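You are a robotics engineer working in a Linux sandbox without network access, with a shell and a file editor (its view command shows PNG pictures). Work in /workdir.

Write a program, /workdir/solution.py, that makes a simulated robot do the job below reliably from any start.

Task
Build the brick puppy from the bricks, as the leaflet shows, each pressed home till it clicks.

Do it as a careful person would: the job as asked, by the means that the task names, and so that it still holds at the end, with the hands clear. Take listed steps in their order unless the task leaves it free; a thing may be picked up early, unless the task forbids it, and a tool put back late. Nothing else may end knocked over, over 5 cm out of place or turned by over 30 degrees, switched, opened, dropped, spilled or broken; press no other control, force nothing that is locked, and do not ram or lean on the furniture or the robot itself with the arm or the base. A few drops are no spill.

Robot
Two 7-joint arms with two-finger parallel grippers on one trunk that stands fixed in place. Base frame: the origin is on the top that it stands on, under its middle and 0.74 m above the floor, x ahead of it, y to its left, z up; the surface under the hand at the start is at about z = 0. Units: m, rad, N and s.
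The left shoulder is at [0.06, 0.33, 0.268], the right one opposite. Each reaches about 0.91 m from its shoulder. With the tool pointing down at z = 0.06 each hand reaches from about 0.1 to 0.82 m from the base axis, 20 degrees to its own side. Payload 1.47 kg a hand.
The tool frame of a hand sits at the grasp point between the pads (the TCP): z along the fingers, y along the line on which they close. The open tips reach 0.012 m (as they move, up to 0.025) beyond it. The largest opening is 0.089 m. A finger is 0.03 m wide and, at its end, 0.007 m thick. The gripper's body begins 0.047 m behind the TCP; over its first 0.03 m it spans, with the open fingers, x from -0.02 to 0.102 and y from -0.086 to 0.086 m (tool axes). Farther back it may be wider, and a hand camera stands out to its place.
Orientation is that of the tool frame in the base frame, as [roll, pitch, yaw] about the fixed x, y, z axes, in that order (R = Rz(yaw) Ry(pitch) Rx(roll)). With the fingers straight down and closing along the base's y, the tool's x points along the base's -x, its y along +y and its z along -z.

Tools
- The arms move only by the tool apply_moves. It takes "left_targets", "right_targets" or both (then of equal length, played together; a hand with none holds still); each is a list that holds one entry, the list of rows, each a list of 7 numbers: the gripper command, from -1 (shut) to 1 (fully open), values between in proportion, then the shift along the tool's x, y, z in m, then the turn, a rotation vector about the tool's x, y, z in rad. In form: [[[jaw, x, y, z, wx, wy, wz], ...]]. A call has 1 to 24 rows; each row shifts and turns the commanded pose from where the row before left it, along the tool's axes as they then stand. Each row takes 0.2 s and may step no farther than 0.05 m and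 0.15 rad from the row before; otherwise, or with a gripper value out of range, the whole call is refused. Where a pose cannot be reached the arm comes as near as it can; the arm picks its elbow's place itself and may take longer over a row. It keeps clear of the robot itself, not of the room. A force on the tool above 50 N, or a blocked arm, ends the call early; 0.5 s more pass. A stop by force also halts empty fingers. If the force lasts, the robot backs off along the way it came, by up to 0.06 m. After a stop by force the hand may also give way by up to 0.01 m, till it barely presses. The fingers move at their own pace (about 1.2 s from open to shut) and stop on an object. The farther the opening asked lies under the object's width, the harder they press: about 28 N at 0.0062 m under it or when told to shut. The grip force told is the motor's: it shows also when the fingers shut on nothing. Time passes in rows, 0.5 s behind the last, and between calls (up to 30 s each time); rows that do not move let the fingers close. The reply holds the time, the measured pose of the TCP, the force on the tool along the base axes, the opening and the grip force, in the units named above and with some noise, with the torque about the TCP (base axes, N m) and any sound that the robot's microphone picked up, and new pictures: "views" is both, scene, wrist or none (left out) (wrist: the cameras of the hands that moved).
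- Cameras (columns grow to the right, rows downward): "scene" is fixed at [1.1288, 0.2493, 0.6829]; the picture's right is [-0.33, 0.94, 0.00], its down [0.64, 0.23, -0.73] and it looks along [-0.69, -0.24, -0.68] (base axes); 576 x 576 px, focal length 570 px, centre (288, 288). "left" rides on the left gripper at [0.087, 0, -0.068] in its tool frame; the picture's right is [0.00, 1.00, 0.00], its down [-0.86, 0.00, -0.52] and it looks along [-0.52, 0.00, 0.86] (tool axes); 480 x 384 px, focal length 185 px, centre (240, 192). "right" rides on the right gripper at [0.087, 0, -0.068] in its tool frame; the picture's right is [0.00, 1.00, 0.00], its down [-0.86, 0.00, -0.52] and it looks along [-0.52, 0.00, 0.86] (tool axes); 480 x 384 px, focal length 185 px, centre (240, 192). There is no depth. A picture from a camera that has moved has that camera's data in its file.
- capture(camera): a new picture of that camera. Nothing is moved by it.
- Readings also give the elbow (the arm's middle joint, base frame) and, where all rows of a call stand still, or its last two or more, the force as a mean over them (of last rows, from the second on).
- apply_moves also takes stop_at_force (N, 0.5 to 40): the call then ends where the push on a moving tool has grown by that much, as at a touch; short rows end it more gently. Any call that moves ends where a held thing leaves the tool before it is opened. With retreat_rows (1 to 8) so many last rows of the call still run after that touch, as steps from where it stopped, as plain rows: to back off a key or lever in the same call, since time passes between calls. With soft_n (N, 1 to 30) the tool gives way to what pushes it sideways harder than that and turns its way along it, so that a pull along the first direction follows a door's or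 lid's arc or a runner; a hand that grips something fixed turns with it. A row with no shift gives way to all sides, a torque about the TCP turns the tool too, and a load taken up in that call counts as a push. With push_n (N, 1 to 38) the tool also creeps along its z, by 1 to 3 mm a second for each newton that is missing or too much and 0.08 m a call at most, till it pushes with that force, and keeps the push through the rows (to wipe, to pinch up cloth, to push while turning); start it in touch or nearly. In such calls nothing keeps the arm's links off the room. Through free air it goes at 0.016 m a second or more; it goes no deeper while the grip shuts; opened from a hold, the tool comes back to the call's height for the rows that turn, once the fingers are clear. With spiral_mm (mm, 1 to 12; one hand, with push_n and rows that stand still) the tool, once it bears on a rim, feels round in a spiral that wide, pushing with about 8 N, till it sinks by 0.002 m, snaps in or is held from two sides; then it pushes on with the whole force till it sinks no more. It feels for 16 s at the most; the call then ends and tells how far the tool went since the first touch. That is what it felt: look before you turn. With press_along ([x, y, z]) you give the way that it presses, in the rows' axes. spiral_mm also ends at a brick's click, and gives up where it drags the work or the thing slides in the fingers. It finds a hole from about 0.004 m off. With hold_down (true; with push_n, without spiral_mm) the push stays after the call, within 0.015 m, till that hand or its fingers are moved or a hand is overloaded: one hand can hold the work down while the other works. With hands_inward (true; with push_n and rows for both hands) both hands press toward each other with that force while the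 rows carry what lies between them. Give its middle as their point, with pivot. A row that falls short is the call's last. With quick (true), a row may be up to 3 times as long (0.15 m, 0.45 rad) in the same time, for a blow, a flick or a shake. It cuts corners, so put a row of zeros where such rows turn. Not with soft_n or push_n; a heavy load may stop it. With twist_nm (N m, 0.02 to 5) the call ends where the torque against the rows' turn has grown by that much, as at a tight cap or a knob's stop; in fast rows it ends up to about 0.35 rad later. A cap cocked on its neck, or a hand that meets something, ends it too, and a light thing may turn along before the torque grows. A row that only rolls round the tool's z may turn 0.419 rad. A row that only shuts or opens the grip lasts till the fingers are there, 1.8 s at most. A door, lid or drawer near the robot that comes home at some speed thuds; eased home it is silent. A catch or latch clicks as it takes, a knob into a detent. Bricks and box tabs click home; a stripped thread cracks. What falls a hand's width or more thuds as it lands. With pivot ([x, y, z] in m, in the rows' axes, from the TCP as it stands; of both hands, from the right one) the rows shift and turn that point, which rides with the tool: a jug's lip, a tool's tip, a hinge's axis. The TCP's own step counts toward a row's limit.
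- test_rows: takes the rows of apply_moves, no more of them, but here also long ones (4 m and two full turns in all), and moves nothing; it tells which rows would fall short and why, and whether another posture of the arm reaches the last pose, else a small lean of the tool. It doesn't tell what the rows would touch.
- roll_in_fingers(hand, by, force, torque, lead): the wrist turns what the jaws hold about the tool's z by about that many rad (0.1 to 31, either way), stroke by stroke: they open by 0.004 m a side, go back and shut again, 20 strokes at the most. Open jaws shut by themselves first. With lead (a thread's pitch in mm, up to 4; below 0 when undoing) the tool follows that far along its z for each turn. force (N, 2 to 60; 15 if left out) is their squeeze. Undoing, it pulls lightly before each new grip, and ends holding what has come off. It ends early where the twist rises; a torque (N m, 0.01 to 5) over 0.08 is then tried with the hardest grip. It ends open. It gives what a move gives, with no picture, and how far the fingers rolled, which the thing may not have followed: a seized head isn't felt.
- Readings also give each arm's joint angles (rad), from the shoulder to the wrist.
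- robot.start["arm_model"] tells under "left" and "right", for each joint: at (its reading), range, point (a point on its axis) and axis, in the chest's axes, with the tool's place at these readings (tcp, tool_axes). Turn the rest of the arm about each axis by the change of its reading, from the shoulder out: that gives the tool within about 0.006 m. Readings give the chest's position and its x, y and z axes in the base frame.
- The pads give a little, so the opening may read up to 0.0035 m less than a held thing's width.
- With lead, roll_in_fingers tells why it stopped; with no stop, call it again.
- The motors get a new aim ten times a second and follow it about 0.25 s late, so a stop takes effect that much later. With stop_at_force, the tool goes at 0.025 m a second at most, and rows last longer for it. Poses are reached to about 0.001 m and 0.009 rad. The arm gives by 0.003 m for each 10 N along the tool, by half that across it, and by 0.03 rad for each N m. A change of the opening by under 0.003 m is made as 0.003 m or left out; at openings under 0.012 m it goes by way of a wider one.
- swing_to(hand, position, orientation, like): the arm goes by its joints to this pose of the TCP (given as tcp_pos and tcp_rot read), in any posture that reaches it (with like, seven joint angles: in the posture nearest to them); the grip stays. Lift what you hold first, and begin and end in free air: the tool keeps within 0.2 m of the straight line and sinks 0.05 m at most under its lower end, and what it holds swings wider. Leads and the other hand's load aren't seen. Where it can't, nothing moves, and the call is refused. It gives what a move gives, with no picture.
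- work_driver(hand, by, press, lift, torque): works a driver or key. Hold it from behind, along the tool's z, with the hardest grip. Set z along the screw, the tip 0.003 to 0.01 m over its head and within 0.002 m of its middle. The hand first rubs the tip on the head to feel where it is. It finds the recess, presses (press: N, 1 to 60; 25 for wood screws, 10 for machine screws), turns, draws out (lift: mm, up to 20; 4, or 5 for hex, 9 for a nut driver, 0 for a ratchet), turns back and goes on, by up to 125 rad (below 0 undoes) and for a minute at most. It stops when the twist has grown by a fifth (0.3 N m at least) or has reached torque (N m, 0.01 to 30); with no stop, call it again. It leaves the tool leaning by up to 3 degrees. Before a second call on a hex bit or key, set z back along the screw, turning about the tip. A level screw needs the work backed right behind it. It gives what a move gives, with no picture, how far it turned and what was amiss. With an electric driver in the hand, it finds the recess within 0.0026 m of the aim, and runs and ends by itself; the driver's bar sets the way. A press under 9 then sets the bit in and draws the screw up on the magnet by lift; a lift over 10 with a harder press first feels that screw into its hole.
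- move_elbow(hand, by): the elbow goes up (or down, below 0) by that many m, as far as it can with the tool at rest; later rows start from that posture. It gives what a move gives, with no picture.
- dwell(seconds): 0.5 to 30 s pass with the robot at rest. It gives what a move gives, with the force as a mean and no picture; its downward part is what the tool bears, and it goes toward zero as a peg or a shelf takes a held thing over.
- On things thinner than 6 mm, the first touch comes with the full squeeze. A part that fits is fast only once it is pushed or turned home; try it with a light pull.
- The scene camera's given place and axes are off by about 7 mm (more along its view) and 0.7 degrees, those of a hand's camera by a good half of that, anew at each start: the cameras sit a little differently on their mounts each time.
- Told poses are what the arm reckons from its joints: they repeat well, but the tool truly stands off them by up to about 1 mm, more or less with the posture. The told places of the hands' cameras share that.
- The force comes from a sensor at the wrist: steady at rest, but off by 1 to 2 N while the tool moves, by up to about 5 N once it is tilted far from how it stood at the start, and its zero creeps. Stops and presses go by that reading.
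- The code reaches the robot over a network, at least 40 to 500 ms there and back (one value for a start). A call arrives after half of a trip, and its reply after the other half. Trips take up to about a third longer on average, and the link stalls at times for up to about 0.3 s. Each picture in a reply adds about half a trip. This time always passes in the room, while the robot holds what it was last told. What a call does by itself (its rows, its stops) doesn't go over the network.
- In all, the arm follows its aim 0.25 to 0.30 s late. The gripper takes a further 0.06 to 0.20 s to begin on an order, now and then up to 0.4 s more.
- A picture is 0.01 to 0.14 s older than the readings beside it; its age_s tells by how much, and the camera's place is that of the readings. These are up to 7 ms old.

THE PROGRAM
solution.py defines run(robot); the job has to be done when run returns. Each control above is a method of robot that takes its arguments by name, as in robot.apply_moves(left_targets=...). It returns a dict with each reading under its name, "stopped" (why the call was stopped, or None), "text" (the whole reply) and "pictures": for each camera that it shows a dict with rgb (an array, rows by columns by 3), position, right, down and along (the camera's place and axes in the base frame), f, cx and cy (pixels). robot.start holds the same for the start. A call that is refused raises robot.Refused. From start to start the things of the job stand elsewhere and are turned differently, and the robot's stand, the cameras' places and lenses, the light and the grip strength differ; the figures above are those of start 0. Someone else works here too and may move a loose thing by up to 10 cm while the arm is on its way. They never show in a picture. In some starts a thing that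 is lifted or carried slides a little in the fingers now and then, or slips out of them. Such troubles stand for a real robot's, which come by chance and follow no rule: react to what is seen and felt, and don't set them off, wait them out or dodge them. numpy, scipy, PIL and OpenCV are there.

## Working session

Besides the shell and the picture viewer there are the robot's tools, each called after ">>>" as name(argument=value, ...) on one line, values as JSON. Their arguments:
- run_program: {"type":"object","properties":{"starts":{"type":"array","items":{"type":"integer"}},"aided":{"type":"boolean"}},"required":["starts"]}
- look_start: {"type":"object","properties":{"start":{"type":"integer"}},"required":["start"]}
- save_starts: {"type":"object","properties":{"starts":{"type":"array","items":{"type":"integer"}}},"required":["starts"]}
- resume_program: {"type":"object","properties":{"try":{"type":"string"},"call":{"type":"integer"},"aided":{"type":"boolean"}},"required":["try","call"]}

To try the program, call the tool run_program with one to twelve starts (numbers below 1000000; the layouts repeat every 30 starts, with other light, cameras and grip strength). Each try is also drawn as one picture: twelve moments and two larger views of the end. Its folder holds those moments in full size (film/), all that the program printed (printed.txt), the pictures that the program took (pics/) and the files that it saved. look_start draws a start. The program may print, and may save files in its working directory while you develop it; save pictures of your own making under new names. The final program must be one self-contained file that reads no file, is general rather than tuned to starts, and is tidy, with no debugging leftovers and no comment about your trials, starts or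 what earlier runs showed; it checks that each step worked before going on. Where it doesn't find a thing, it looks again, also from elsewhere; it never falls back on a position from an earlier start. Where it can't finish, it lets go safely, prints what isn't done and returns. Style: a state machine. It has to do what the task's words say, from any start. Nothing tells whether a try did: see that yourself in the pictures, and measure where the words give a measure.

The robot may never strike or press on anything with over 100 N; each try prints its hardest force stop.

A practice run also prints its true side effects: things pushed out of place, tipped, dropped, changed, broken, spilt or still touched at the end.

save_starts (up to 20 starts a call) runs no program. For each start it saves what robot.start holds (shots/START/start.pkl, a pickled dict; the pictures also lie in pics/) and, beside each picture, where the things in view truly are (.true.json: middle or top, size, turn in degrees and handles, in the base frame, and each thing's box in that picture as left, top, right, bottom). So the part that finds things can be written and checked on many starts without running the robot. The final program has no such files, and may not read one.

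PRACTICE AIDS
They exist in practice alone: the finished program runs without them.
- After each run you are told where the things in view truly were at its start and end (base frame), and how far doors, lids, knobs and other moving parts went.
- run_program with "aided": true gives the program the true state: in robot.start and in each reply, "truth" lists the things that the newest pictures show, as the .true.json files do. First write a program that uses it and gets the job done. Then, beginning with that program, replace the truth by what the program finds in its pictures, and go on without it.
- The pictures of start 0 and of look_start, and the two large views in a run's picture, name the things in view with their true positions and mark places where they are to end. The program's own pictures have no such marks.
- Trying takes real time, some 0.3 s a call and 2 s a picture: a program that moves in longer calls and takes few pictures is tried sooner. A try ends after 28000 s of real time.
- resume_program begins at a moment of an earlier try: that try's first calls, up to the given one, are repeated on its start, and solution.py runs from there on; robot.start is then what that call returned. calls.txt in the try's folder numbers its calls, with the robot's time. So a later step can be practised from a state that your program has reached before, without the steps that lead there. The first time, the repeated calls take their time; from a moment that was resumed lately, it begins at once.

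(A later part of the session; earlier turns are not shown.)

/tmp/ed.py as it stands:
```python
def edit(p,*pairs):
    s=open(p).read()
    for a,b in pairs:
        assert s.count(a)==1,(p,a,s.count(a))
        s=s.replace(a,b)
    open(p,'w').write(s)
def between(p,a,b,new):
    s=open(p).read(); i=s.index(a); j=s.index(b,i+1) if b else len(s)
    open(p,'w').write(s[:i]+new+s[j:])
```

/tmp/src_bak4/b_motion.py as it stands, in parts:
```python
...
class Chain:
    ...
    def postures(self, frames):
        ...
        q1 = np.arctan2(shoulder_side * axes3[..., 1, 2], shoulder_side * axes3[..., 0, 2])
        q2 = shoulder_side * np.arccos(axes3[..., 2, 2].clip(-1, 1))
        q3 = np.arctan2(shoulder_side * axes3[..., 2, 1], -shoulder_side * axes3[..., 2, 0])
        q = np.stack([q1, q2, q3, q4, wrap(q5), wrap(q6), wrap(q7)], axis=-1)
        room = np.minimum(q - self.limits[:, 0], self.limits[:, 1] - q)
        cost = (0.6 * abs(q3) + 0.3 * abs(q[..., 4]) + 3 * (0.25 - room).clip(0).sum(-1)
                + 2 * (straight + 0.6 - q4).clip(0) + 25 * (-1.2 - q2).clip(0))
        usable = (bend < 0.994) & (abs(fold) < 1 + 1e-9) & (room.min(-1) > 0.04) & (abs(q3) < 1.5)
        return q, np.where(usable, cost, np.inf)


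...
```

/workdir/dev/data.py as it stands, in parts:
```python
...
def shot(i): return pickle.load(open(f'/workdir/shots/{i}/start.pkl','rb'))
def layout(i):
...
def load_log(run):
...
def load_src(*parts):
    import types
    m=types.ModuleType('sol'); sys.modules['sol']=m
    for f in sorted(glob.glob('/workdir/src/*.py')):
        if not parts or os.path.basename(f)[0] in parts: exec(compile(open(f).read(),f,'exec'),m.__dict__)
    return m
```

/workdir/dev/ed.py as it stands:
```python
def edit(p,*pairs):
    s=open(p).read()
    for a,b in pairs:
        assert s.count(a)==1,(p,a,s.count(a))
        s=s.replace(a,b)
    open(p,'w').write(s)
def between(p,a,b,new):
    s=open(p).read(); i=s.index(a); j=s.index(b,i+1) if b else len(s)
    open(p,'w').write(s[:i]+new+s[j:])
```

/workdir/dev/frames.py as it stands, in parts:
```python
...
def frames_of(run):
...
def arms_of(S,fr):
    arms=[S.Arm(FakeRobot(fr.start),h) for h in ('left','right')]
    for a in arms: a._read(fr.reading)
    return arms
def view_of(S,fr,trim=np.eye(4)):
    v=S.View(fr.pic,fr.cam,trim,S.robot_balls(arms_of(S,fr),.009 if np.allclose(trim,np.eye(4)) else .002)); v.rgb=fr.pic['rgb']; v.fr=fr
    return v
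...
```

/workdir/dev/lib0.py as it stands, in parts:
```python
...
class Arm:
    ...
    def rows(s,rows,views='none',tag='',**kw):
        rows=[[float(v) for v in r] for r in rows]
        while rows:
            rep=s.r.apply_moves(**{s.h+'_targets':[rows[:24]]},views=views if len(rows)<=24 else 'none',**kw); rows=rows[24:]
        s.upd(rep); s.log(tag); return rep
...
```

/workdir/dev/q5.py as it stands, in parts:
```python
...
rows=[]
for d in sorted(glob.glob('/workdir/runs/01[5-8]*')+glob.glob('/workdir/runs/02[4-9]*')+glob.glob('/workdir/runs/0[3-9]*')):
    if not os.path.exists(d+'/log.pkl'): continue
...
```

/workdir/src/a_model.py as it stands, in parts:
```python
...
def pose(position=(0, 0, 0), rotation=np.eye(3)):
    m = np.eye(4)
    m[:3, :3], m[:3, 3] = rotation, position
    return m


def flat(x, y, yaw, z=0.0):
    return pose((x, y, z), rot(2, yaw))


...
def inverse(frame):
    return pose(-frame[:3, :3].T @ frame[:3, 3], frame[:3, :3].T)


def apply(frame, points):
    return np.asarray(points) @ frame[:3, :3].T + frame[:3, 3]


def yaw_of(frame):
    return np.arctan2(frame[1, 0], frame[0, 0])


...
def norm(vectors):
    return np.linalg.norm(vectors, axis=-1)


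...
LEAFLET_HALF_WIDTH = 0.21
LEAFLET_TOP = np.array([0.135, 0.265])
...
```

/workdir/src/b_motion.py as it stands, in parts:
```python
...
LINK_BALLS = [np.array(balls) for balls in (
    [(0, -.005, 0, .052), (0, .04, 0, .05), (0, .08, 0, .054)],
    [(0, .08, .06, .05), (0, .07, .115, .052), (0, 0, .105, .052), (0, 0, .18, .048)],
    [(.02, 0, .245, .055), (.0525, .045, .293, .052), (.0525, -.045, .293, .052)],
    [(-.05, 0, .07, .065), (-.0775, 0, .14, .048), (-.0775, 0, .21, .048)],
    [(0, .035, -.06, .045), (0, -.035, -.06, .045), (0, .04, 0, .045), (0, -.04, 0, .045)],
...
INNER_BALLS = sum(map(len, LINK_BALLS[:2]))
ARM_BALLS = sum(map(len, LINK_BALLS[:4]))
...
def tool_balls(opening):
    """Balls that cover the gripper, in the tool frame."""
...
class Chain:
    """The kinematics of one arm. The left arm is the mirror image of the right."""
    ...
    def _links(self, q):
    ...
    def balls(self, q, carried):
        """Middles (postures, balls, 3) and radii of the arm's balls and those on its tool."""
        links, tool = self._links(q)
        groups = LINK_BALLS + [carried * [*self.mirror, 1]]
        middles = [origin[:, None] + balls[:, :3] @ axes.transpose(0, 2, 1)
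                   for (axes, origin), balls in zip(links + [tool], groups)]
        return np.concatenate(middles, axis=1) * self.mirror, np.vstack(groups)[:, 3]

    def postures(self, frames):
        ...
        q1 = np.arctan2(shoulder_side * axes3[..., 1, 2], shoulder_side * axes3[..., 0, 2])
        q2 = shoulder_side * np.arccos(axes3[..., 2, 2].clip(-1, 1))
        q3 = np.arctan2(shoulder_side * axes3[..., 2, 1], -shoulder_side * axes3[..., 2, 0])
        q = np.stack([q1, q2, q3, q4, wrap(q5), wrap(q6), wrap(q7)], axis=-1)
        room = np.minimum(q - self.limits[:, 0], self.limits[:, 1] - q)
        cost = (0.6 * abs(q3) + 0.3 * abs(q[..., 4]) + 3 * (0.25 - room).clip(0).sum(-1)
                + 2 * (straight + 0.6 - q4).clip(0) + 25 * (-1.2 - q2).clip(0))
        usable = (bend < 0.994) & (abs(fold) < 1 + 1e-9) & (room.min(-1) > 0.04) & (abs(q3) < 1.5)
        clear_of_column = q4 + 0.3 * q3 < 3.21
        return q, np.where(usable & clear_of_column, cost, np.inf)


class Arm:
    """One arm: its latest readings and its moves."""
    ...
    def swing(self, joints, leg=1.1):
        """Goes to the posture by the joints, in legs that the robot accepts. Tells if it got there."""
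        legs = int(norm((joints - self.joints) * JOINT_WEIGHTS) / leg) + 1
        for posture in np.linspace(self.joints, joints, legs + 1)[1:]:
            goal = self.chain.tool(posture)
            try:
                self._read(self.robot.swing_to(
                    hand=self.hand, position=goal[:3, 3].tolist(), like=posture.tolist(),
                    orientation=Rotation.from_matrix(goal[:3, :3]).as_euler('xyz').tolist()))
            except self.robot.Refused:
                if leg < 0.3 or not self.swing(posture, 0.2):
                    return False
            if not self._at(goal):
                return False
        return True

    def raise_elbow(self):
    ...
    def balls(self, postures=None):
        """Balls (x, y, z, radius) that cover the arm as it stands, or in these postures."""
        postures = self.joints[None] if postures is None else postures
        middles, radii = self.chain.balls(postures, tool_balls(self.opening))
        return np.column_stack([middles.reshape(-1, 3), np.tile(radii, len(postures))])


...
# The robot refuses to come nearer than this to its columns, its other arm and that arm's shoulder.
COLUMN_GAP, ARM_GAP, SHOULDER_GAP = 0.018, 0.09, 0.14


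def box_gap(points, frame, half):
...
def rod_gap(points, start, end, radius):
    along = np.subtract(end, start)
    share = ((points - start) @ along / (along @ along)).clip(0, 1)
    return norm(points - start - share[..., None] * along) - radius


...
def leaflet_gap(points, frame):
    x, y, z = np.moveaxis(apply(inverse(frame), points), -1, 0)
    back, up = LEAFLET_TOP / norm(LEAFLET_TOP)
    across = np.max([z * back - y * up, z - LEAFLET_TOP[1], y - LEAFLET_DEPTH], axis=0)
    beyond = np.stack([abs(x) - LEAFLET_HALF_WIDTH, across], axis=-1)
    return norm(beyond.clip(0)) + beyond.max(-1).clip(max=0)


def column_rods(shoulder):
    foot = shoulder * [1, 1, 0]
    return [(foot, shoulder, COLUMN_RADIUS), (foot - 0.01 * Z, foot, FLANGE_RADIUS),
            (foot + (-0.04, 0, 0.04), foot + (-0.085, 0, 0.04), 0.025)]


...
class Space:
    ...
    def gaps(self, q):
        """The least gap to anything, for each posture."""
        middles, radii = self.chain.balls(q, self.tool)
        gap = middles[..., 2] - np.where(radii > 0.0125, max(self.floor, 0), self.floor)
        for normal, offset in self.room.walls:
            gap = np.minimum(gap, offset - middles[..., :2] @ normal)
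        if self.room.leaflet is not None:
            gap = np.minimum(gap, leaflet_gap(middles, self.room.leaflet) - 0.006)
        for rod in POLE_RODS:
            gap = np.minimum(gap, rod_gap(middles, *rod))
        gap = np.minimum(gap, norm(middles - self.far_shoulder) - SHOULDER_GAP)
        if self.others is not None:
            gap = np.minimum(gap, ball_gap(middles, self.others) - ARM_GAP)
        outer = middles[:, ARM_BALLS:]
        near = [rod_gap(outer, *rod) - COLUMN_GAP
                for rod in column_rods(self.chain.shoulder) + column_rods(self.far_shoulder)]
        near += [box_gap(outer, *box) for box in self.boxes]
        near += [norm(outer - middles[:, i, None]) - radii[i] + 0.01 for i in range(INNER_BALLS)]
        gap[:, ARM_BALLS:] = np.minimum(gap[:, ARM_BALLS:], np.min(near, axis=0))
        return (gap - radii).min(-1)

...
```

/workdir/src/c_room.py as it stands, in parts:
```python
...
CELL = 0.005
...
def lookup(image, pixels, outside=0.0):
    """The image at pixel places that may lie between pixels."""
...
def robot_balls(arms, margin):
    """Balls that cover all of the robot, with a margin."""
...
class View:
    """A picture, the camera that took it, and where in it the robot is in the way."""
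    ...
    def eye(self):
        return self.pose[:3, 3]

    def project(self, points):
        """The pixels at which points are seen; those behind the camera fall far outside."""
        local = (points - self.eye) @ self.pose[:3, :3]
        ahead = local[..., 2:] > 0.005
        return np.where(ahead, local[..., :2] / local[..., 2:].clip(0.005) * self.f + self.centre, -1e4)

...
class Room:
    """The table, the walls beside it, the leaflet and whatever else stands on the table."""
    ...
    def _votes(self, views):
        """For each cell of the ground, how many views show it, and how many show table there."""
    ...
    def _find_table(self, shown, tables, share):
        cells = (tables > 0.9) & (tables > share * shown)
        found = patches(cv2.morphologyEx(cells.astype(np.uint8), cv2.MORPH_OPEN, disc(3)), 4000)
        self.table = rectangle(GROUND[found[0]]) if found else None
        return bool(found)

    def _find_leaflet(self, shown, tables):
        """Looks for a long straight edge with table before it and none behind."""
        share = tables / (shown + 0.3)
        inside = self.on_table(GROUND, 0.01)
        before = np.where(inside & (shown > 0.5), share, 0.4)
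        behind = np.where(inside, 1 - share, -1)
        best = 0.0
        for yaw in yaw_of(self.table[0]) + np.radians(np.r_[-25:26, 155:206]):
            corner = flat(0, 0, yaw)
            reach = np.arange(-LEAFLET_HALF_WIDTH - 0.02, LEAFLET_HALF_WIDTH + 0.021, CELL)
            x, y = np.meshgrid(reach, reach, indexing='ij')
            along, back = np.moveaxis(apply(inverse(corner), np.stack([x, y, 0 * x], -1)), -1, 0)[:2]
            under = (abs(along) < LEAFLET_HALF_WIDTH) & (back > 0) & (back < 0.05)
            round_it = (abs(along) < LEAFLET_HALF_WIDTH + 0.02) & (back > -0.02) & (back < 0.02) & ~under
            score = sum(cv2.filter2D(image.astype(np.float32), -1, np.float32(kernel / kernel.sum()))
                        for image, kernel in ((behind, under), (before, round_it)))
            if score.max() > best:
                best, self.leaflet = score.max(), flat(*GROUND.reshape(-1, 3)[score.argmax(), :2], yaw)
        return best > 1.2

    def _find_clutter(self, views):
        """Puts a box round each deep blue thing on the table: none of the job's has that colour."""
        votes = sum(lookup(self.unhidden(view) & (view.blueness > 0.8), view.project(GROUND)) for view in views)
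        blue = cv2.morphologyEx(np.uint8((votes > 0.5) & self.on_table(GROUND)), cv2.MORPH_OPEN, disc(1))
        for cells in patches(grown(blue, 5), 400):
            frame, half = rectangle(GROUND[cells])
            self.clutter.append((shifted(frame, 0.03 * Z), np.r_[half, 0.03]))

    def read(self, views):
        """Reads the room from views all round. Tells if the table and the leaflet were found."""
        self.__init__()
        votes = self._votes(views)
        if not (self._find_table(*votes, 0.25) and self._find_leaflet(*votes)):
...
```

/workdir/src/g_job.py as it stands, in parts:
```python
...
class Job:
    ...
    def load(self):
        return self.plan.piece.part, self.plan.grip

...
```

View /workdir/v/m1.png

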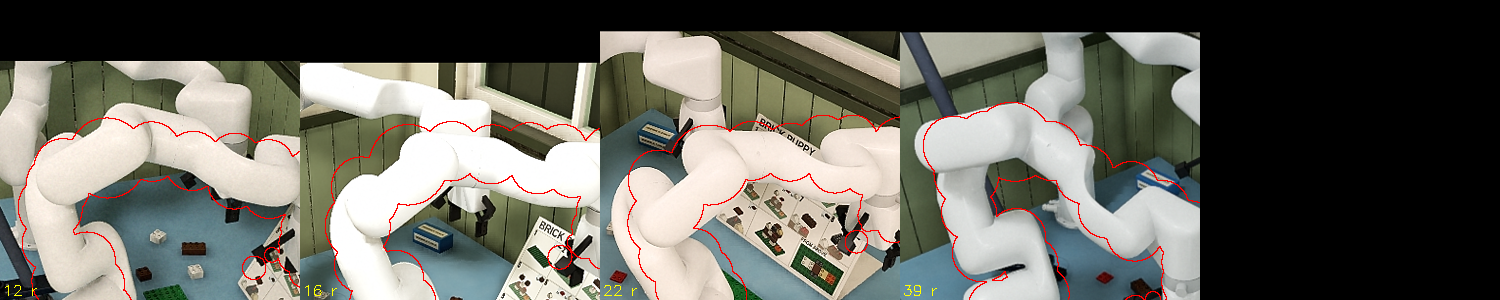

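View /workdir/v/m.png

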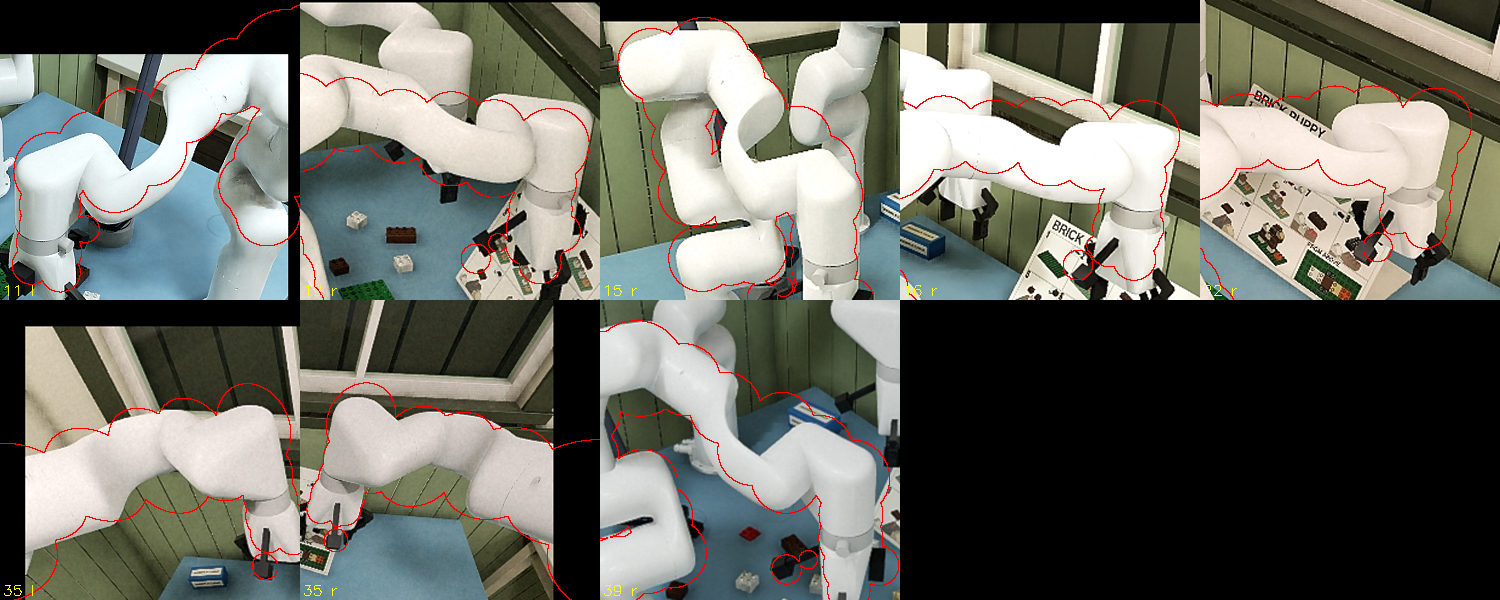

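```bash
cd /workdir/dev; cat > carve.py <<'E'
from frames import *
from types import SimpleNamespace as NS
S=load_src('a','b','c')
C=0.006; g=np.arange(-0.15,0.151,C)
CENT={1:(0,0,0),2:(0,0,.08),3:(0.02,0,.27),4:(-.05,0,.08),5:(0,0,-.05),6:(-.04,0,.02)}
G=np.stack(np.meshgrid(g,g,g,indexing='ij'),-1).reshape(-1,3).astype('f4')
bg={k:np.zeros(len(G)) for k in CENT}; tot={k:np.zeros(len(G)) for k in CENT}
def add(pic,cam,arms,w):
    v=S.View(pic,cam,np.eye(4),S.robot_balls(arms,0))
    r,gr,b=np.moveaxis(v.smooth,-1,0); mx=v.smooth.max(-1); sat=(mx-v.smooth.min(-1))/(mx+.1)
    back=((v.blueness>0.2)&(gr>.6))|((gr>1.15*b)&(gr>0.98*r))|(sat>0.4)
    ok=np.ones(v.shape,bool)
    if cam!='scene': ok[230:]=False
    for a in arms:
        links,_=a.chain._links(a.joints)
        for k in CENT:
            ax,o=links[k-1]; c=(o+ax@CENT[k])*a.chain.mirror
            p=v.project(c); d=S.norm(c-v.eye)
            if not(-60<p[0]<v.shape[1]+60 and -60<p[1]<v.shape[0]) or (cam!='scene' and d>0.6): continue
            px=np.int32(np.round(v.project(((G+CENT[k])@ax.T+o)*a.chain.mirror)))
            m=(px[:,0]>=0)&(px[:,0]<v.shape[1])&(px[:,1]>=0)&(px[:,1]<v.shape[0]); px=px[m]
            tot[k][m]+=w*ok[px[:,1],px[:,0]]; bg[k][m]+=w*(ok&back)[px[:,1],px[:,0]]
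starts=[shot(i) for i in range(40)]
for d in sorted(glob.glob('/workdir/runs/01[5-8]*')+glob.glob('/workdir/runs/02[45]*')):
    if os.path.exists(d+'/log.pkl'): starts.append(load_log(d)[0][2])
for s in starts:
    if 'arm_model' not in s: continue
    arms=[S.Arm(NS(start=s),h) for h in ('left','right')]
    for c,p in s['pictures'].items(): add(p,c,arms,1)
for d in sorted(glob.glob('/workdir/runs/02[45]*')):
    F=frames_of(d)
    for f in [f for f in F if f.state in('SURVEY','SEARCH')][:16]+F[12::8]: add(f.pic,f.cam,arms_of(S,f),1)
pickle.dump((g,CENT,bg,tot),open('carve.pkl','wb'))
E
cat > carve2.py <<'E'
from data import *
S=load_src('a','b')
g,CENT,bg,tot=pickle.load(open('carve.pkl','rb')); n=len(g); rows=[]; K=5
for ax,(u,w) in ((0,(1,2)),(1,(0,2)),(2,(0,1))):
    tiles=[]
    for k in CENT:
        fr=((bg[k]+.3)/(tot[k]+1)).reshape(n,n,n)
        im=np.uint8(255*(1-np.clip(fr.min(ax)/0.2,0,1))).T[::-1]
        im=cv2.cvtColor(cv2.resize(im,None,fx=K,fy=K,interpolation=cv2.INTER_NEAREST),cv2.COLOR_GRAY2BGR)
        P=lambda p:(int(((p[u]-CENT[k][u]-g[0])/.006+.5)*K),int(n*K-((p[w]-CENT[k][w]-g[0])/.006+.5)*K))
        for b in S.LINK_BALLS[k-1]: cv2.circle(im,P(b),int(b[3]/.006*K),(0,0,255),1)
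        for a in np.arange(-.4,.41,.05):
            for c in np.arange(-.4,.41,.05):
                p=np.zeros(3); p[u],p[w]=a,c; cv2.circle(im,P(p),3 if abs(a)<.01 and abs(c)<.01 else 1,(255,120,0),-1)
        cv2.putText(im,'L%d %s%s'%(k,'xyz'[u],'xyz'[w]),(2,12),0,.45,(0,200,0)); tiles.append(im)
    rows.append(np.hstack(tiles))
cv2.imwrite('/workdir/v/m.png',np.vstack(rows)); print({k:tot[k].max() for k in tot})
E
OMP_NUM_THREADS=1 timeout 570 python carve.py && python carve2.py
```

```text
{1: np.float64(216.0), 2: np.float64(154.0), 3: np.float64(77.0), 4: np.float64(75.0), 5: np.float64(119.0), 6: np.float64(143.0)}
```

View /workdir/v/m.png

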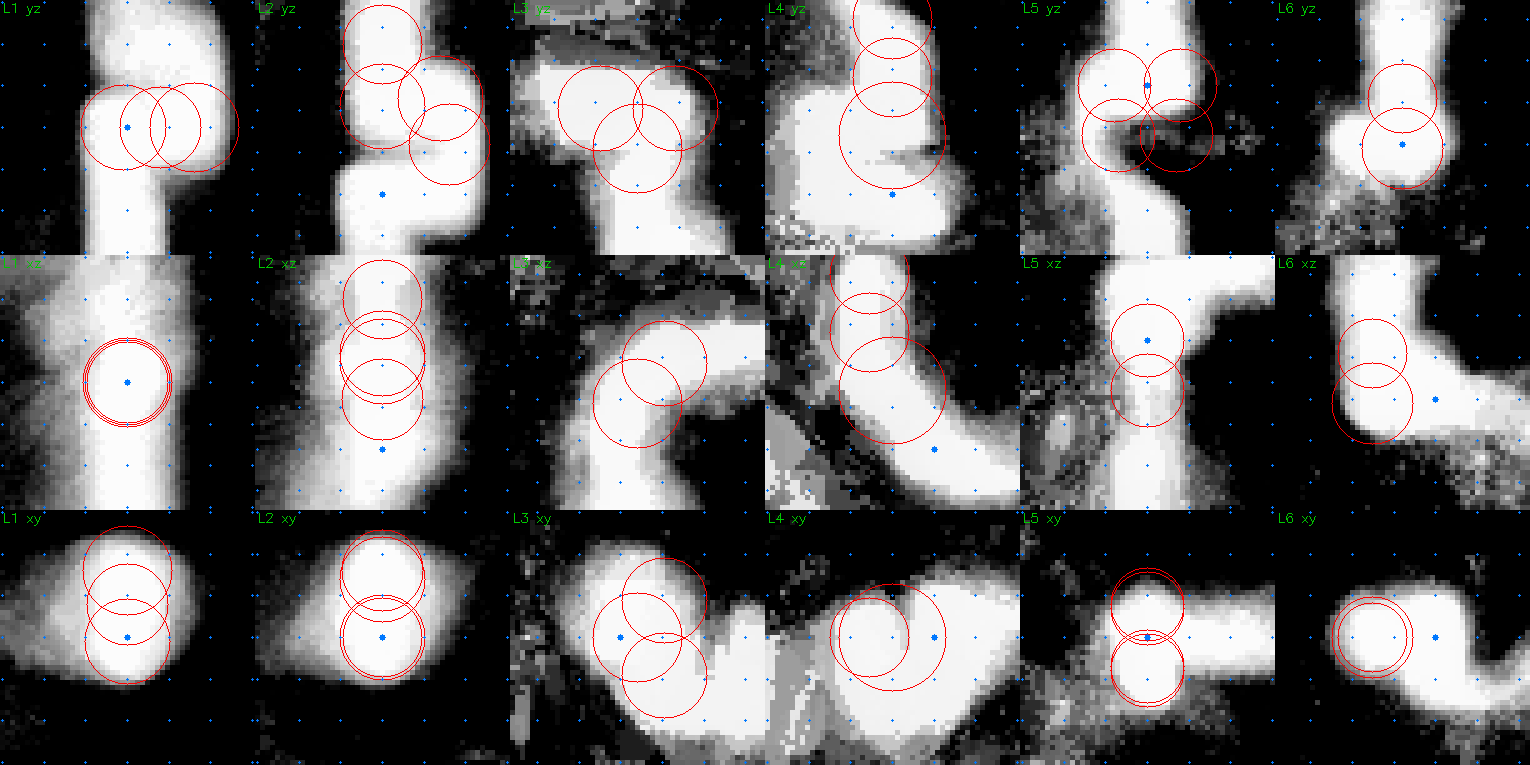

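```bash
cd /workdir; python - <<'E'
import sys; sys.path.insert(0,'dev')
from ed import *
between('src/b_motion.py','LINK_BALLS = [','INNER_BALLS =','''LINK_BALLS = [np.array(balls) for balls in (
    [(0, -.005, 0, .052), (0, .04, 0, .05), (0, .08, 0, .054)],
    [(0, .08, .06, .05), (0, .075, .115, .052), (0, 0, .105, .052), (0, 0, .18, .048)],
    [(.015, 0, .24, .05), (.0525, .025, .293, .05), (.0525, -.03, .293, .05), (.0525, -.08, .293, .052)],
    [(-.035, -.08, .045, .048), (-.07, -.07, .09, .05), (-.0775, -.005, .1, .05), (-.0775, 0, .15, .045),
     (-.0775, 0, .2, .045)],
    [(0, -.04, -.115, .04), (0, -.06, -.075, .036), (0, -.06, -.035, .036), (0, -.05, 0, .042)],
    [(0, .015, 0, .047), (-.04, .01, 0, .048), (-.076, 0, -.005, .047), (-.076, 0, .055, .043)])]
''')
E
cd dev; python carve2.py; sed -i "s#'/workdir/runs/02\[4-9\]\*'#'/workdir/runs/02[4-9]*'#" q5.py; OMP_NUM_THREADS=1 python q5.py >/dev/null; cat > q7.py <<'E'
from data import *
S=load_src('a','b')
rows=pickle.load(open('swings.pkl','rb')); s=shot(0)
ch={h:S.Chain(h,s['arm_model'][h]['range']) for h in('left','right')}
out=[]
for ref,h,q,q0,w,run,_ in rows:
    m,rad=ch[h].balls(q[None],S.tool_balls(w)); m=m[0]; A=S.ARM_BALLS
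    g=np.min([S.rod_gap(m,*x) for x in S.column_rods(ch[h].shoulder)],0)-rad
    own=np.min([S.norm(m-m[i])-rad[i] for i in range(S.INNER_BALLS)],0)-rad
    out.append((ref,1000*g[A:A+4].min(),1000*g[A+4:A+8].min(),1000*g[A+8:].min(),1000*own[A:A+4].min(),1000*own[A+4:A+8].min(),1000*own[A+8:].min(),q[3],q[2],q[1]))
out=np.array(out); ok=out[out[:,0]==0]; rf=out[(out[:,0]==1)&(out[:,7]>2.9)]
for k,n in enumerate('col5 col6 colhand own5 own6 ownhand'.split()):
    print(n,'ok',np.unique(ok[:,k+1].round())[:14],'ref',np.unique(rf[:,k+1].round())[:22])
print(np.unique(rf[:,1:].round(1),axis=0)[np.unique(rf[:,1:].round(1),axis=0)[:,0]>18][:30])
E
OMP_NUM_THREADS=1 python q7.py
```

```text
{1: np.float64(216.0), 2: np.float64(154.0), 3: np.float64(77.0), 4: np.float64(75.0), 5: np.float64(119.0), 6: np.float64(143.0)}
col5 ok [38. 40. 41. 43. 44. 45. 46. 47. 48. 49. 52. 53. 55. 56.] ref [ 18.  21.  25.  28.  30.  33.  36.  37.  38.  39.  40.  41.  42.  45.  46.  53.  64.  65.  90. 121.]
col6 ok [39. 40. 45. 46. 47. 48. 50. 51. 52. 53. 54. 55. 56. 57.] ref [59. 60. 66. 67. 69. 70. 72. 73. 74. 75. 76. 77. 78. 80. 81. 84. 85. 89. 90. 91. 92. 94.]
colhand ok [26. 27. 28. 29. 30. 31. 32. 33. 34. 35. 36. 37. 38. 39.] ref [28. 31. 34. 35. 37. 38. 40. 41. 44. 46. 50. 51. 53. 61. 65. 67. 69. 71. 73. 75. 78. 79.]
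own5 ok [12. 19. 24. 25. 26. 27. 28. 29. 31. 32. 35. 37. 38. 39.] ref [-15. -14.  -6.  -5.   2.   9.  12.  13.  20.  21.  25.  26.  27.  28.  32.  47.  75. 100.]
own6 ok [31. 33. 34. 35. 36. 37. 38. 39. 40. 41. 42. 43. 44. 45.] ref [ 10.  12.  13.  14.  17.  21.  22.  23.  26.  27.  28.  29.  30.  31.  32.  33.  34.  36.  42.  45.  66. 101.]
ownhand ok [-0.  1.  2.  9. 10. 13. 15. 16. 18. 20. 21. 22. 23. 24.] ref [-9. -4. -0.  1.  3.  7.  8. 19. 22. 27. 28. 33. 34. 36. 37. 44. 45. 47. 48. 50. 51. 52.]
[[ 18.5  74.6  64.8 -15.3  10.2  33.6   3.1   1.   -1.6]
 [ 20.7  77.   81.  -14.5  12.1  35.8   3.1   1.   -1.6]
 [ 20.8  77.1  68.8 -14.4  12.1  35.9   3.1   1.   -1.6]
 [ 20.9  77.2  72.8 -14.4  12.2  36.    3.1   1.   -1.6]
 [ 21.1  72.3  61.1  -4.9  13.4  19.2   3.1   0.9  -1.7]
 [ 21.5  72.8  53.1  -4.8  13.8  22.5   3.1   0.9  -1.7]
 [ 25.3  59.7  35.2  12.7  16.7  -4.1   3.1   0.8  -1.8]
 [ 27.8  65.6  27.8  12.2  20.7   2.6   3.1   0.8  -1.8]
 [ 27.9  65.9  33.6  12.2  20.9   0.6   3.1   0.8  -1.8]
 [ 28.4  66.9  31.4  12.2  21.3  -3.9   3.1   0.8  -1.8]
 [ 29.5  69.4  37.   12.1  22.3   7.3   3.1   0.8  -1.7]
 [ 29.9  70.3  38.1  12.   22.7   7.9   3.1   0.8  -1.7]
 [ 32.8  58.9  39.5  31.6  26.3  33.9   3.1   0.6  -1.5]
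 [ 33.   59.1  46.2  31.8  26.5  34.    3.1   0.6  -1.5]
 [ 33.2  59.3  46.3  31.9  26.6  26.7   3.1   0.6  -1.5]
 [ 36.   94.1  84.6  -6.4  26.6  46.5   3.    1.   -1.4]
 [ 36.2  94.3  82.9  -6.3  26.8  50.1   3.    1.   -1.4]
 [ 36.2  94.3  83.   -6.3  26.8  50.1   3.    1.   -1.4]
 [ 36.3  94.4  84.6  -6.3  26.8  45.2   3.    1.   -1.4]
 [ 36.4  89.5  71.    2.1  27.5  28.5   3.    1.   -1.5]
 [ 36.4  94.5  41.   -6.2  26.9  37.4   3.    1.   -1.4]
 [ 36.7  94.9  40.4  -6.1  27.2  33.5   3.    1.   -1.4]
 [ 37.   76.9  65.1  20.7  29.1  47.8   3.1   0.8  -1.3]
 [ 37.4  95.7  96.8  -5.8  27.9  51.4   3.    1.1  -1.4]
 [ 38.1  96.6  50.9  -5.4  28.6  50.8   3.    1.1  -1.4]
 [ 38.1  96.6  89.1  -5.4  28.6  52.2   3.    1.1  -1.4]
 [ 38.1  96.6  89.9  -5.4  28.6  52.2   3.    1.1  -1.4]
 [ 39.   74.3  82.   25.4  29.3  75.9   3.1   0.7  -1.1]
 [ 39.1  80.6  73.3  20.1  31.   35.8   3.    0.8  -1.3]
 [ 39.3  74.6  82.3  25.6  29.6  76.2   3.1   0.7  -1.1]]
```

View /workdir/v/m.png

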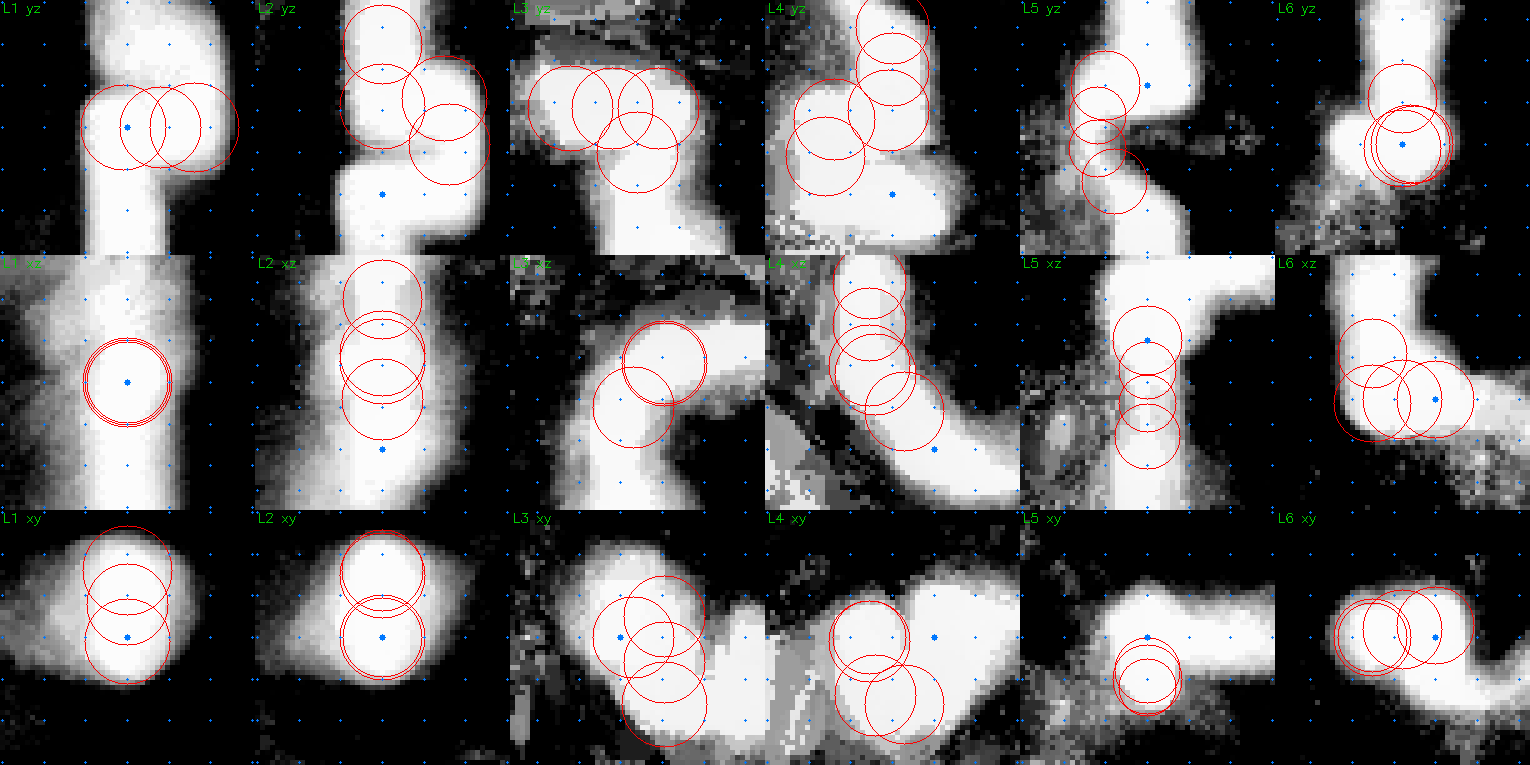

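```bash
cd /workdir/dev; cat >> q7.py <<'E'
for a,b in ((28,0),(30,2),(33,3),(35,3)):
    p=lambda o:(np.minimum(o[:,4],o[:,5])>=a)&(o[:,6]>=b)
    print(a,b,'accepted lost',(~p(ok)).sum(),'refused kept',np.unique(rf[p(rf),1:].round(1),axis=0).tolist()[:8])
E
OMP_NUM_THREADS=1 python q7.py | tail -4 | cut -c1-600
cat > t_leaf.py <<'E'
from frames import *
import time
S=load_src('a','b','c')
runs=[d for d in sorted(glob.glob('/workdir/runs/01[5-8]*')+glob.glob('/workdir/runs/02[4-9]*')) if os.path.exists(d+'/log.pkl')]
for d in runs[int(sys.argv[1])::2]:
    F=frames_of(d); sv=[f for f in F if f.state=='SURVEY']
    if len(sv)<2: continue
    room=S.Room(); V=[view_of(S,f) for f in sv]; t=time.time(); ok=room.read(V)
    i=int(d.split('start')[1]); L=[t for t in layout(i) if t['name']=='leaflet'][0]
    Lt=S.flat(*L['centre'][:2],np.radians(L['yaw']))@S.pose((0,-0.0965,0)); E=S.inverse(Lt)@room.leaflet
    sh=min(S.leaflet_gap(S.SHOULDER*[1,m,1],Lt) for m in (1,-1))
    print('%s/%d:%d %+.0f %+.0f %+.0f sh%.0f'%(i,i%30,len(sv),*(E[:2,3]*1000),np.degrees(S.yaw_of(E)),sh*1000),end=' | ',flush=True)
E
export OMP_NUM_THREADS=1; (timeout 550 python t_leaf.py 0 > /tmp/l0.txt & timeout 550 python t_leaf.py 1 > /tmp/l1.txt; wait); cat /tmp/l0.txt /tmp/l1.txt
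```

```text
28 0 accepted lost 10 refused kept [[90.2, 69.3, 99.5, 74.6, 66.0, 95.9, 3.0, -0.4, -1.8], [121.1, 103.4, 228.5, 99.7, 101.4, 226.6, 2.9, -0.1, -0.1]]
30 2 accepted lost 14 refused kept [[90.2, 69.3, 99.5, 74.6, 66.0, 95.9, 3.0, -0.4, -1.8], [121.1, 103.4, 228.5, 99.7, 101.4, 226.6, 2.9, -0.1, -0.1]]
33 3 accepted lost 19 refused kept [[90.2, 69.3, 99.5, 74.6, 66.0, 95.9, 3.0, -0.4, -1.8], [121.1, 103.4, 228.5, 99.7, 101.4, 226.6, 2.9, -0.1, -0.1]]
35 3 accepted lost 22 refused kept [[90.2, 69.3, 99.5, 74.6, 66.0, 95.9, 3.0, -0.4, -1.8], [121.1, 103.4, 228.5, 99.7, 101.4, 226.6, 2.9, -0.1, -0.1]]
32/2:8 -4 -3 +0 sh362 | 34/4:8 -7 -4 +0 sh290 | 35/5:8 +4 -4 +0 sh514 | 37/7:8 +3 -2 +1 sh142 | 40/10:8 -8 -0 -0 sh456 | 42/12:8 +1 +2 +0 sh543 | 74/14:8 -1 -1 -0 sh464 | 76/16:8 +2 -3 +0 sh518 | 78/18:8 +7 -1 +0 sh300 | 80/20:8 -4 +2 -0 sh545 | 100/10:8 -1 +1 -0 sh456 | 102/12:8 +1 -3 +1 sh543 | 104/14:8 -1 -1 -0 sh464 | 96/6:8 -0 -1 -1 sh348 | 98/8:8 -5 +3 -0 sh569 | 105/15:8 -10 -2 +0 sh502 | 107/17:8 -11 -2 -1 sh455 | 109/19:8 -7 +2 +0 sh361 | 111/21:8 +3 -3 +0 sh446 | 113/23:8 +0 -5 +0 sh497 | 115/25:8 +4 -5 +1 sh501 | 117/27:8 +2 -0 +0 sh342 | 119/29:8 +7 -5 +0 sh413 | 121/1:8 -12 -2 -0 sh130 | 123/3:8 +1 +1 +0 sh535 | 137/17:8 -4 -2 -1 sh455 | 33/3:8 +1 +1 +0 sh535 | 51/21:8 -1 -7 -0 sh446 | 36/6:8 -0 -1 -1 sh348 | 39/9:8 +1 -1 +1 sh445 | 41/11:8 +0 +0 -1 sh175 | 43/13:8 +3 -7 +1 sh192 | 75/15:8 -3 -2 +1 sh502 | 77/17:8 +3 -1 -1 sh455 | 79/19:8 +0 +2 +1 sh361 | 82/22:8 -1 -1 -0 sh513 | 101/11:8 -5 -4 -1 sh175 | 103/13:8 -22 +2 -1 sh192 | 95/5:8 +3 +1 +0 sh514 | 97/7:8 -12 -1 -1 sh142 | 99/9:8 -6 -1 +1 sh445 | 106/16:8 -3 -4 +0 sh518 | 108/18:8 -4 -2 -0 sh300 | 110/20:8 -4 +2 -0 sh545 | 112/22:8 -5 -1 -0 sh513 | 114/24:8 +4 -6 -0 sh373 | 116/26:8 +45 -5 -0 sh75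 | 118/28:8 +4 +1 +1 sh135 | 120/0:8 -2 -4 -1 sh219 | 122/2:8 +3 -3 -0 sh362 | 124/4:8 -7 +1 +1 sh290 | 
```

```bash
cd /workdir; python - <<'E'
import sys; sys.path.insert(0,'dev')
from ed import *
edit('src/b_motion.py',("""        clear_of_column = q4 + 0.3 * q3 < 3.21
        return q, np.where(usable & clear_of_column, cost, np.inf)""","""        return q, np.where(usable, cost, np.inf)"""),
("""COLUMN_GAP, ARM_GAP, SHOULDER_GAP = 0.018, 0.09, 0.14
""","""COLUMN_GAP, ARM_GAP, SHOULDER_GAP = 0.018, 0.09, 0.14
WRIST_GAP = 0.027           # between a wrist and its own shoulder
"""),
("""        near += [norm(outer - middles[:, i, None]) - radii[i] + 0.01 for i in range(INNER_BALLS)]""",
"""        kept = WRIST_GAP * (np.arange(ARM_BALLS, len(radii)) < len(radii) - len(self.tool))
        near += [norm(outer - middles[:, i, None]) - radii[i] - kept for i in range(INNER_BALLS)]"""))
edit('src/c_room.py',("""        return best > 1.2

""","""        return best > 1.2

    def _centre_leaflet(self, views):
        \"\"\"Shifts the leaflet along itself to where no view sees the table through its face.\"\"\"
        count = round(LEAFLET_HALF_WIDTH / CELL)
        steps = np.arange(-count - 16, count + 17) * CELL
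        face = apply(self.leaflet, np.outer(steps, X)[:, None] + np.linspace(0.1, 0.9, 20)[:, None] * (0, *LEAFLET_TOP))
        through = sum(lookup(view.clear & view.table, view.project(face)).mean(1) for view in views)
        shifts = steps[count:-count]
        costs = np.convolve(through.clip(max=1), np.ones(2 * count + 1), 'valid') + 5 * abs(shifts)
        self.leaflet = self.leaflet @ pose(shifts[costs.argmin()] * X)
        self.dbg = through

"""),
("""            return False
        shown, tables = self._votes(views)
        if not self._find_table(shown, tables, 0.5):
            return False
""","""            return False
        self._centre_leaflet(views)
        if not self._find_table(*self._votes(views), 0.5):
            return False
"""))
E
cd dev; python - <<'E'
s=open('t_leaf.py').read()
s=s.replace("for d in runs[int(sys.argv[1])::2]:","for d in (runs[int(sys.argv[1])::2] if len(sys.argv)<3 else [d for d in runs if d.split('start')[1] in sys.argv[1:]]):")
s+="    if len(sys.argv)>2: print(); print(' '.join('%.1f'%x for x in room.dbg[:34]),'\\n',' '.join('%.1f'%x for x in room.dbg[-34:]), 'mid max %.2f'%room.dbg[34:-34].max())\n"
open('t_leaf.py','w').write(s)
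E
OMP_NUM_THREADS=1 python t_leaf.py 116 103 121 118 105
```

```text
103/13:8 -2 +2 -1 sh192 | 
1.5 1.5 1.5 1.5 1.5 1.6 1.6 1.6 1.6 1.7 1.7 1.6 1.7 1.7 1.7 1.6 1.6 1.6 1.4 1.0 0.2 0.0 0.0 0.0 0.0 0.0 0.0 0.0 0.0 0.0 0.0 0.0 0.0 0.0 
 0.0 0.0 0.0 0.0 0.0 0.0 0.0 0.0 0.0 0.0 0.0 0.0 0.0 0.0 0.0 0.0 0.0 0.0 0.0 0.0 0.3 0.9 1.4 1.7 1.9 1.8 1.7 1.5 1.4 1.3 1.1 1.0 0.9 0.7 mid max 0.00
105/15:8 -5 -2 +0 sh502 | 
3.5 3.7 3.9 4.1 4.4 4.5 4.7 4.7 4.8 4.8 4.9 4.9 5.0 5.0 5.0 5.1 5.1 4.5 2.8 1.4 1.0 0.6 0.5 0.5 0.4 0.3 0.2 0.1 0.0 0.0 0.0 0.0 0.0 0.0 
 0.0 0.0 0.1 0.1 0.1 0.1 0.1 0.1 0.1 0.1 0.1 0.1 0.1 0.2 0.2 0.4 0.5 0.7 0.8 1.0 2.3 2.5 2.5 2.6 2.6 2.5 2.5 2.5 2.4 2.3 2.3 2.3 2.3 2.2 mid max 0.06
116/26:8 +25 -5 -0 sh75 | 
4.8 4.8 4.8 4.8 4.8 4.8 4.5 2.9 1.8 1.5 1.3 1.1 1.0 0.9 0.8 0.7 0.5 0.3 0.4 0.5 0.6 0.6 0.4 0.2 0.0 0.1 0.6 0.5 0.3 0.3 0.3 0.4 0.4 0.5 
 0.6 0.7 0.7 0.8 0.9 0.9 1.0 1.1 1.3 1.4 1.4 1.5 1.5 1.5 1.5 1.4 1.4 1.4 1.4 1.3 1.3 1.3 1.2 1.2 1.1 1.1 1.0 1.0 0.9 0.8 0.8 0.7 0.7 0.6 mid max 0.53
118/28:8 +4 +1 +1 sh135 | 
1.4 1.4 1.4 1.4 1.5 1.5 1.5 1.5 1.5 1.5 1.6 1.6 1.6 1.6 1.4 0.9 0.4 0.1 0.0 0.0 0.0 0.0 0.0 0.0 0.0 0.0 0.0 0.0 0.0 0.0 0.0 0.0 0.0 0.0 
 0.0 0.0 0.0 0.0 0.0 0.0 0.0 0.0 0.0 0.0 0.0 0.0 0.0 0.0 0.0 0.0 0.5 0.8 1.3 1.1 1.0 0.8 0.6 0.5 0.4 0.3 0.4 0.3 0.2 0.2 0.2 0.2 0.2 0.2 mid max 0.00
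121/1:8 +3 -2 -0 sh130 | 
1.1 1.2 1.2 1.2 1.2 1.2 1.2 1.2 1.2 1.2 1.2 1.1 1.1 1.1 1.1 1.1 1.1 1.1 0.6 0.1 0.0 0.0 0.0 0.0 0.0 0.0 0.0 0.0 0.0 0.0 0.0 0.0 0.0 0.0 
 0.0 0.0 0.0 0.0 0.0 0.0 0.0 0.0 0.0 0.0 0.0 0.0 0.0 0.0 0.0 0.0 0.0 0.0 0.1 0.5 0.5 0.6 0.6 0.4 0.3 0.2 0.2 0.2 0.2 0.1 0.1 0.1 0.1 0.1 mid max 0.00
```

```bash
cd /workdir/dev; cat > t_leaf3.py <<'E'
from frames import *
S=load_src('a','b','c')
F=frames_of(sys.argv[1]); V=[view_of(S,f) for f in F if f.state=='SURVEY']; room=S.Room(); room.read(V); T=[]
for v in V:
    im=v.rgb[...,::-1].copy(); im[v.table&v.clear&(v.blueness<0.2)]=(255,0,255); im[~v.clear]//=2
    P=v.project(S.apply(room.leaflet,[(.21,0,0),(.21,.135,.265),(-.21,.135,.265),(-.21,0,0)]))
    if P.min()>-5000: cv2.polylines(im,[np.int32(P)],True,(0,0,255))
    T.append(cv2.resize(im,(384,307)))
cv2.imwrite('/workdir/v/m.png',np.vstack([np.hstack(T[:4]),np.hstack(T[4:8])]))
E
OMP_NUM_THREADS=1 python t_leaf3.py 025_start116
```

```text
(no output)
```

View /workdir/v/m.png

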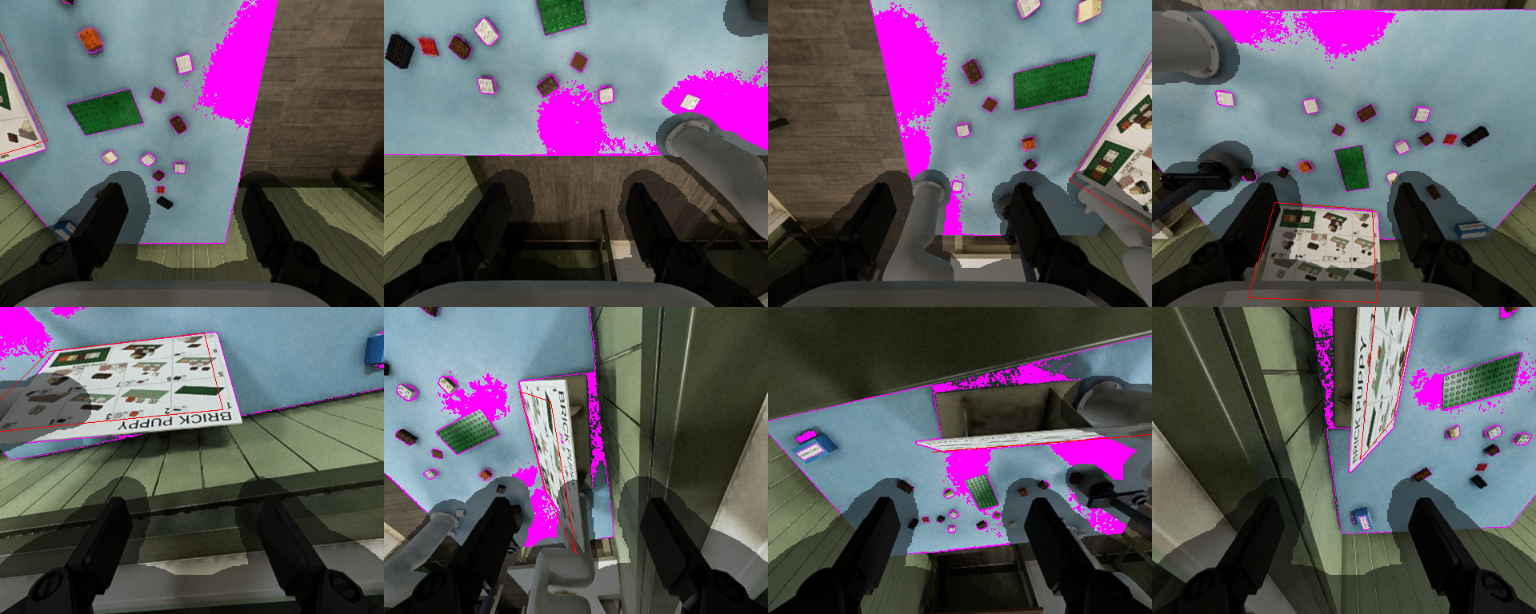

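```bash
cd /workdir; python - <<'E'
import sys; sys.path.insert(0,'dev')
from ed import *
between('src/c_room.py','    def _centre_leaflet','    def _find_clutter','''    def _centre_leaflet(self, views):
        """Shifts the leaflet along itself to where no view sees the table through its face."""
        count = round(LEAFLET_HALF_WIDTH / CELL)
        steps = np.arange(-count - 16, count + 17) * CELL
        face = apply(self.leaflet, np.outer(steps, X)[:, None] + np.linspace(0.1, 0.9, 20)[:, None] * (0, *LEAFLET_TOP))
        normal = self.leaflet[:3, :3] @ np.cross(X, (0, *LEAFLET_TOP)) / norm(LEAFLET_TOP)
        through = sum(np.mean(lookup(view.clear & view.table, view.project(face))
                              * ((view.eye - face) @ normal > 0.25 * norm(view.eye - face)), axis=1) for view in views)
        shifts = steps[count:-count]
        costs = np.convolve(through.clip(max=1), np.ones(2 * count + 1), 'valid') + 5 * abs(shifts)
        self.leaflet = self.leaflet @ pose(shifts[costs.argmin()] * X)

''')
E
cd dev; sed -i '/room.dbg/d' t_leaf.py; sed -i "s#print('%s/%d:%d %+.0f %+.0f %+.0f sh%.0f'%(i,i%30,len(sv),\*(E\[:2,3\]\*1000),np.degrees(S.yaw_of(E)),sh\*1000)#print('%s %+.0f'%(i,E[0,3]*1000)#" t_leaf.py; export OMP_NUM_THREADS=1; (timeout 550 python t_leaf.py 0 > /tmp/l0.txt & timeout 550 python t_leaf.py 1 > /tmp/l1.txt; wait); cat /tmp/l0.txt /tmp/l1.txt
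```

```text
32 -4 | 34 -7 | 35 +4 | 37 +3 | 40 -3 | 42 +1 | 74 -1 | 76 +2 | 78 +7 | 80 -4 | 100 +4 | 102 +1 | 104 +9 | 96 -0 | 98 -5 | 105 +0 | 107 -6 | 109 -2 | 111 +3 | 113 +5 | 115 +4 | 117 +2 | 119 -23 | 121 +3 | 123 +1 | 137 -4 | 33 +1 | 51 -1 | 36 -0 | 39 +1 | 41 +0 | 43 +3 | 75 +2 | 77 +3 | 79 +0 | 82 -1 | 101 -5 | 103 -2 | 95 +3 | 97 +13 | 99 -6 | 106 -3 | 108 +6 | 110 +6 | 112 -0 | 114 +4 | 116 +5 | 118 +4 | 120 -2 | 122 +3 | 124 -2 | 
```

```bash
cd /workdir/dev; OMP_NUM_THREADS=1 python t_leaf3.py 025_start119
```

```text
(no output)
```

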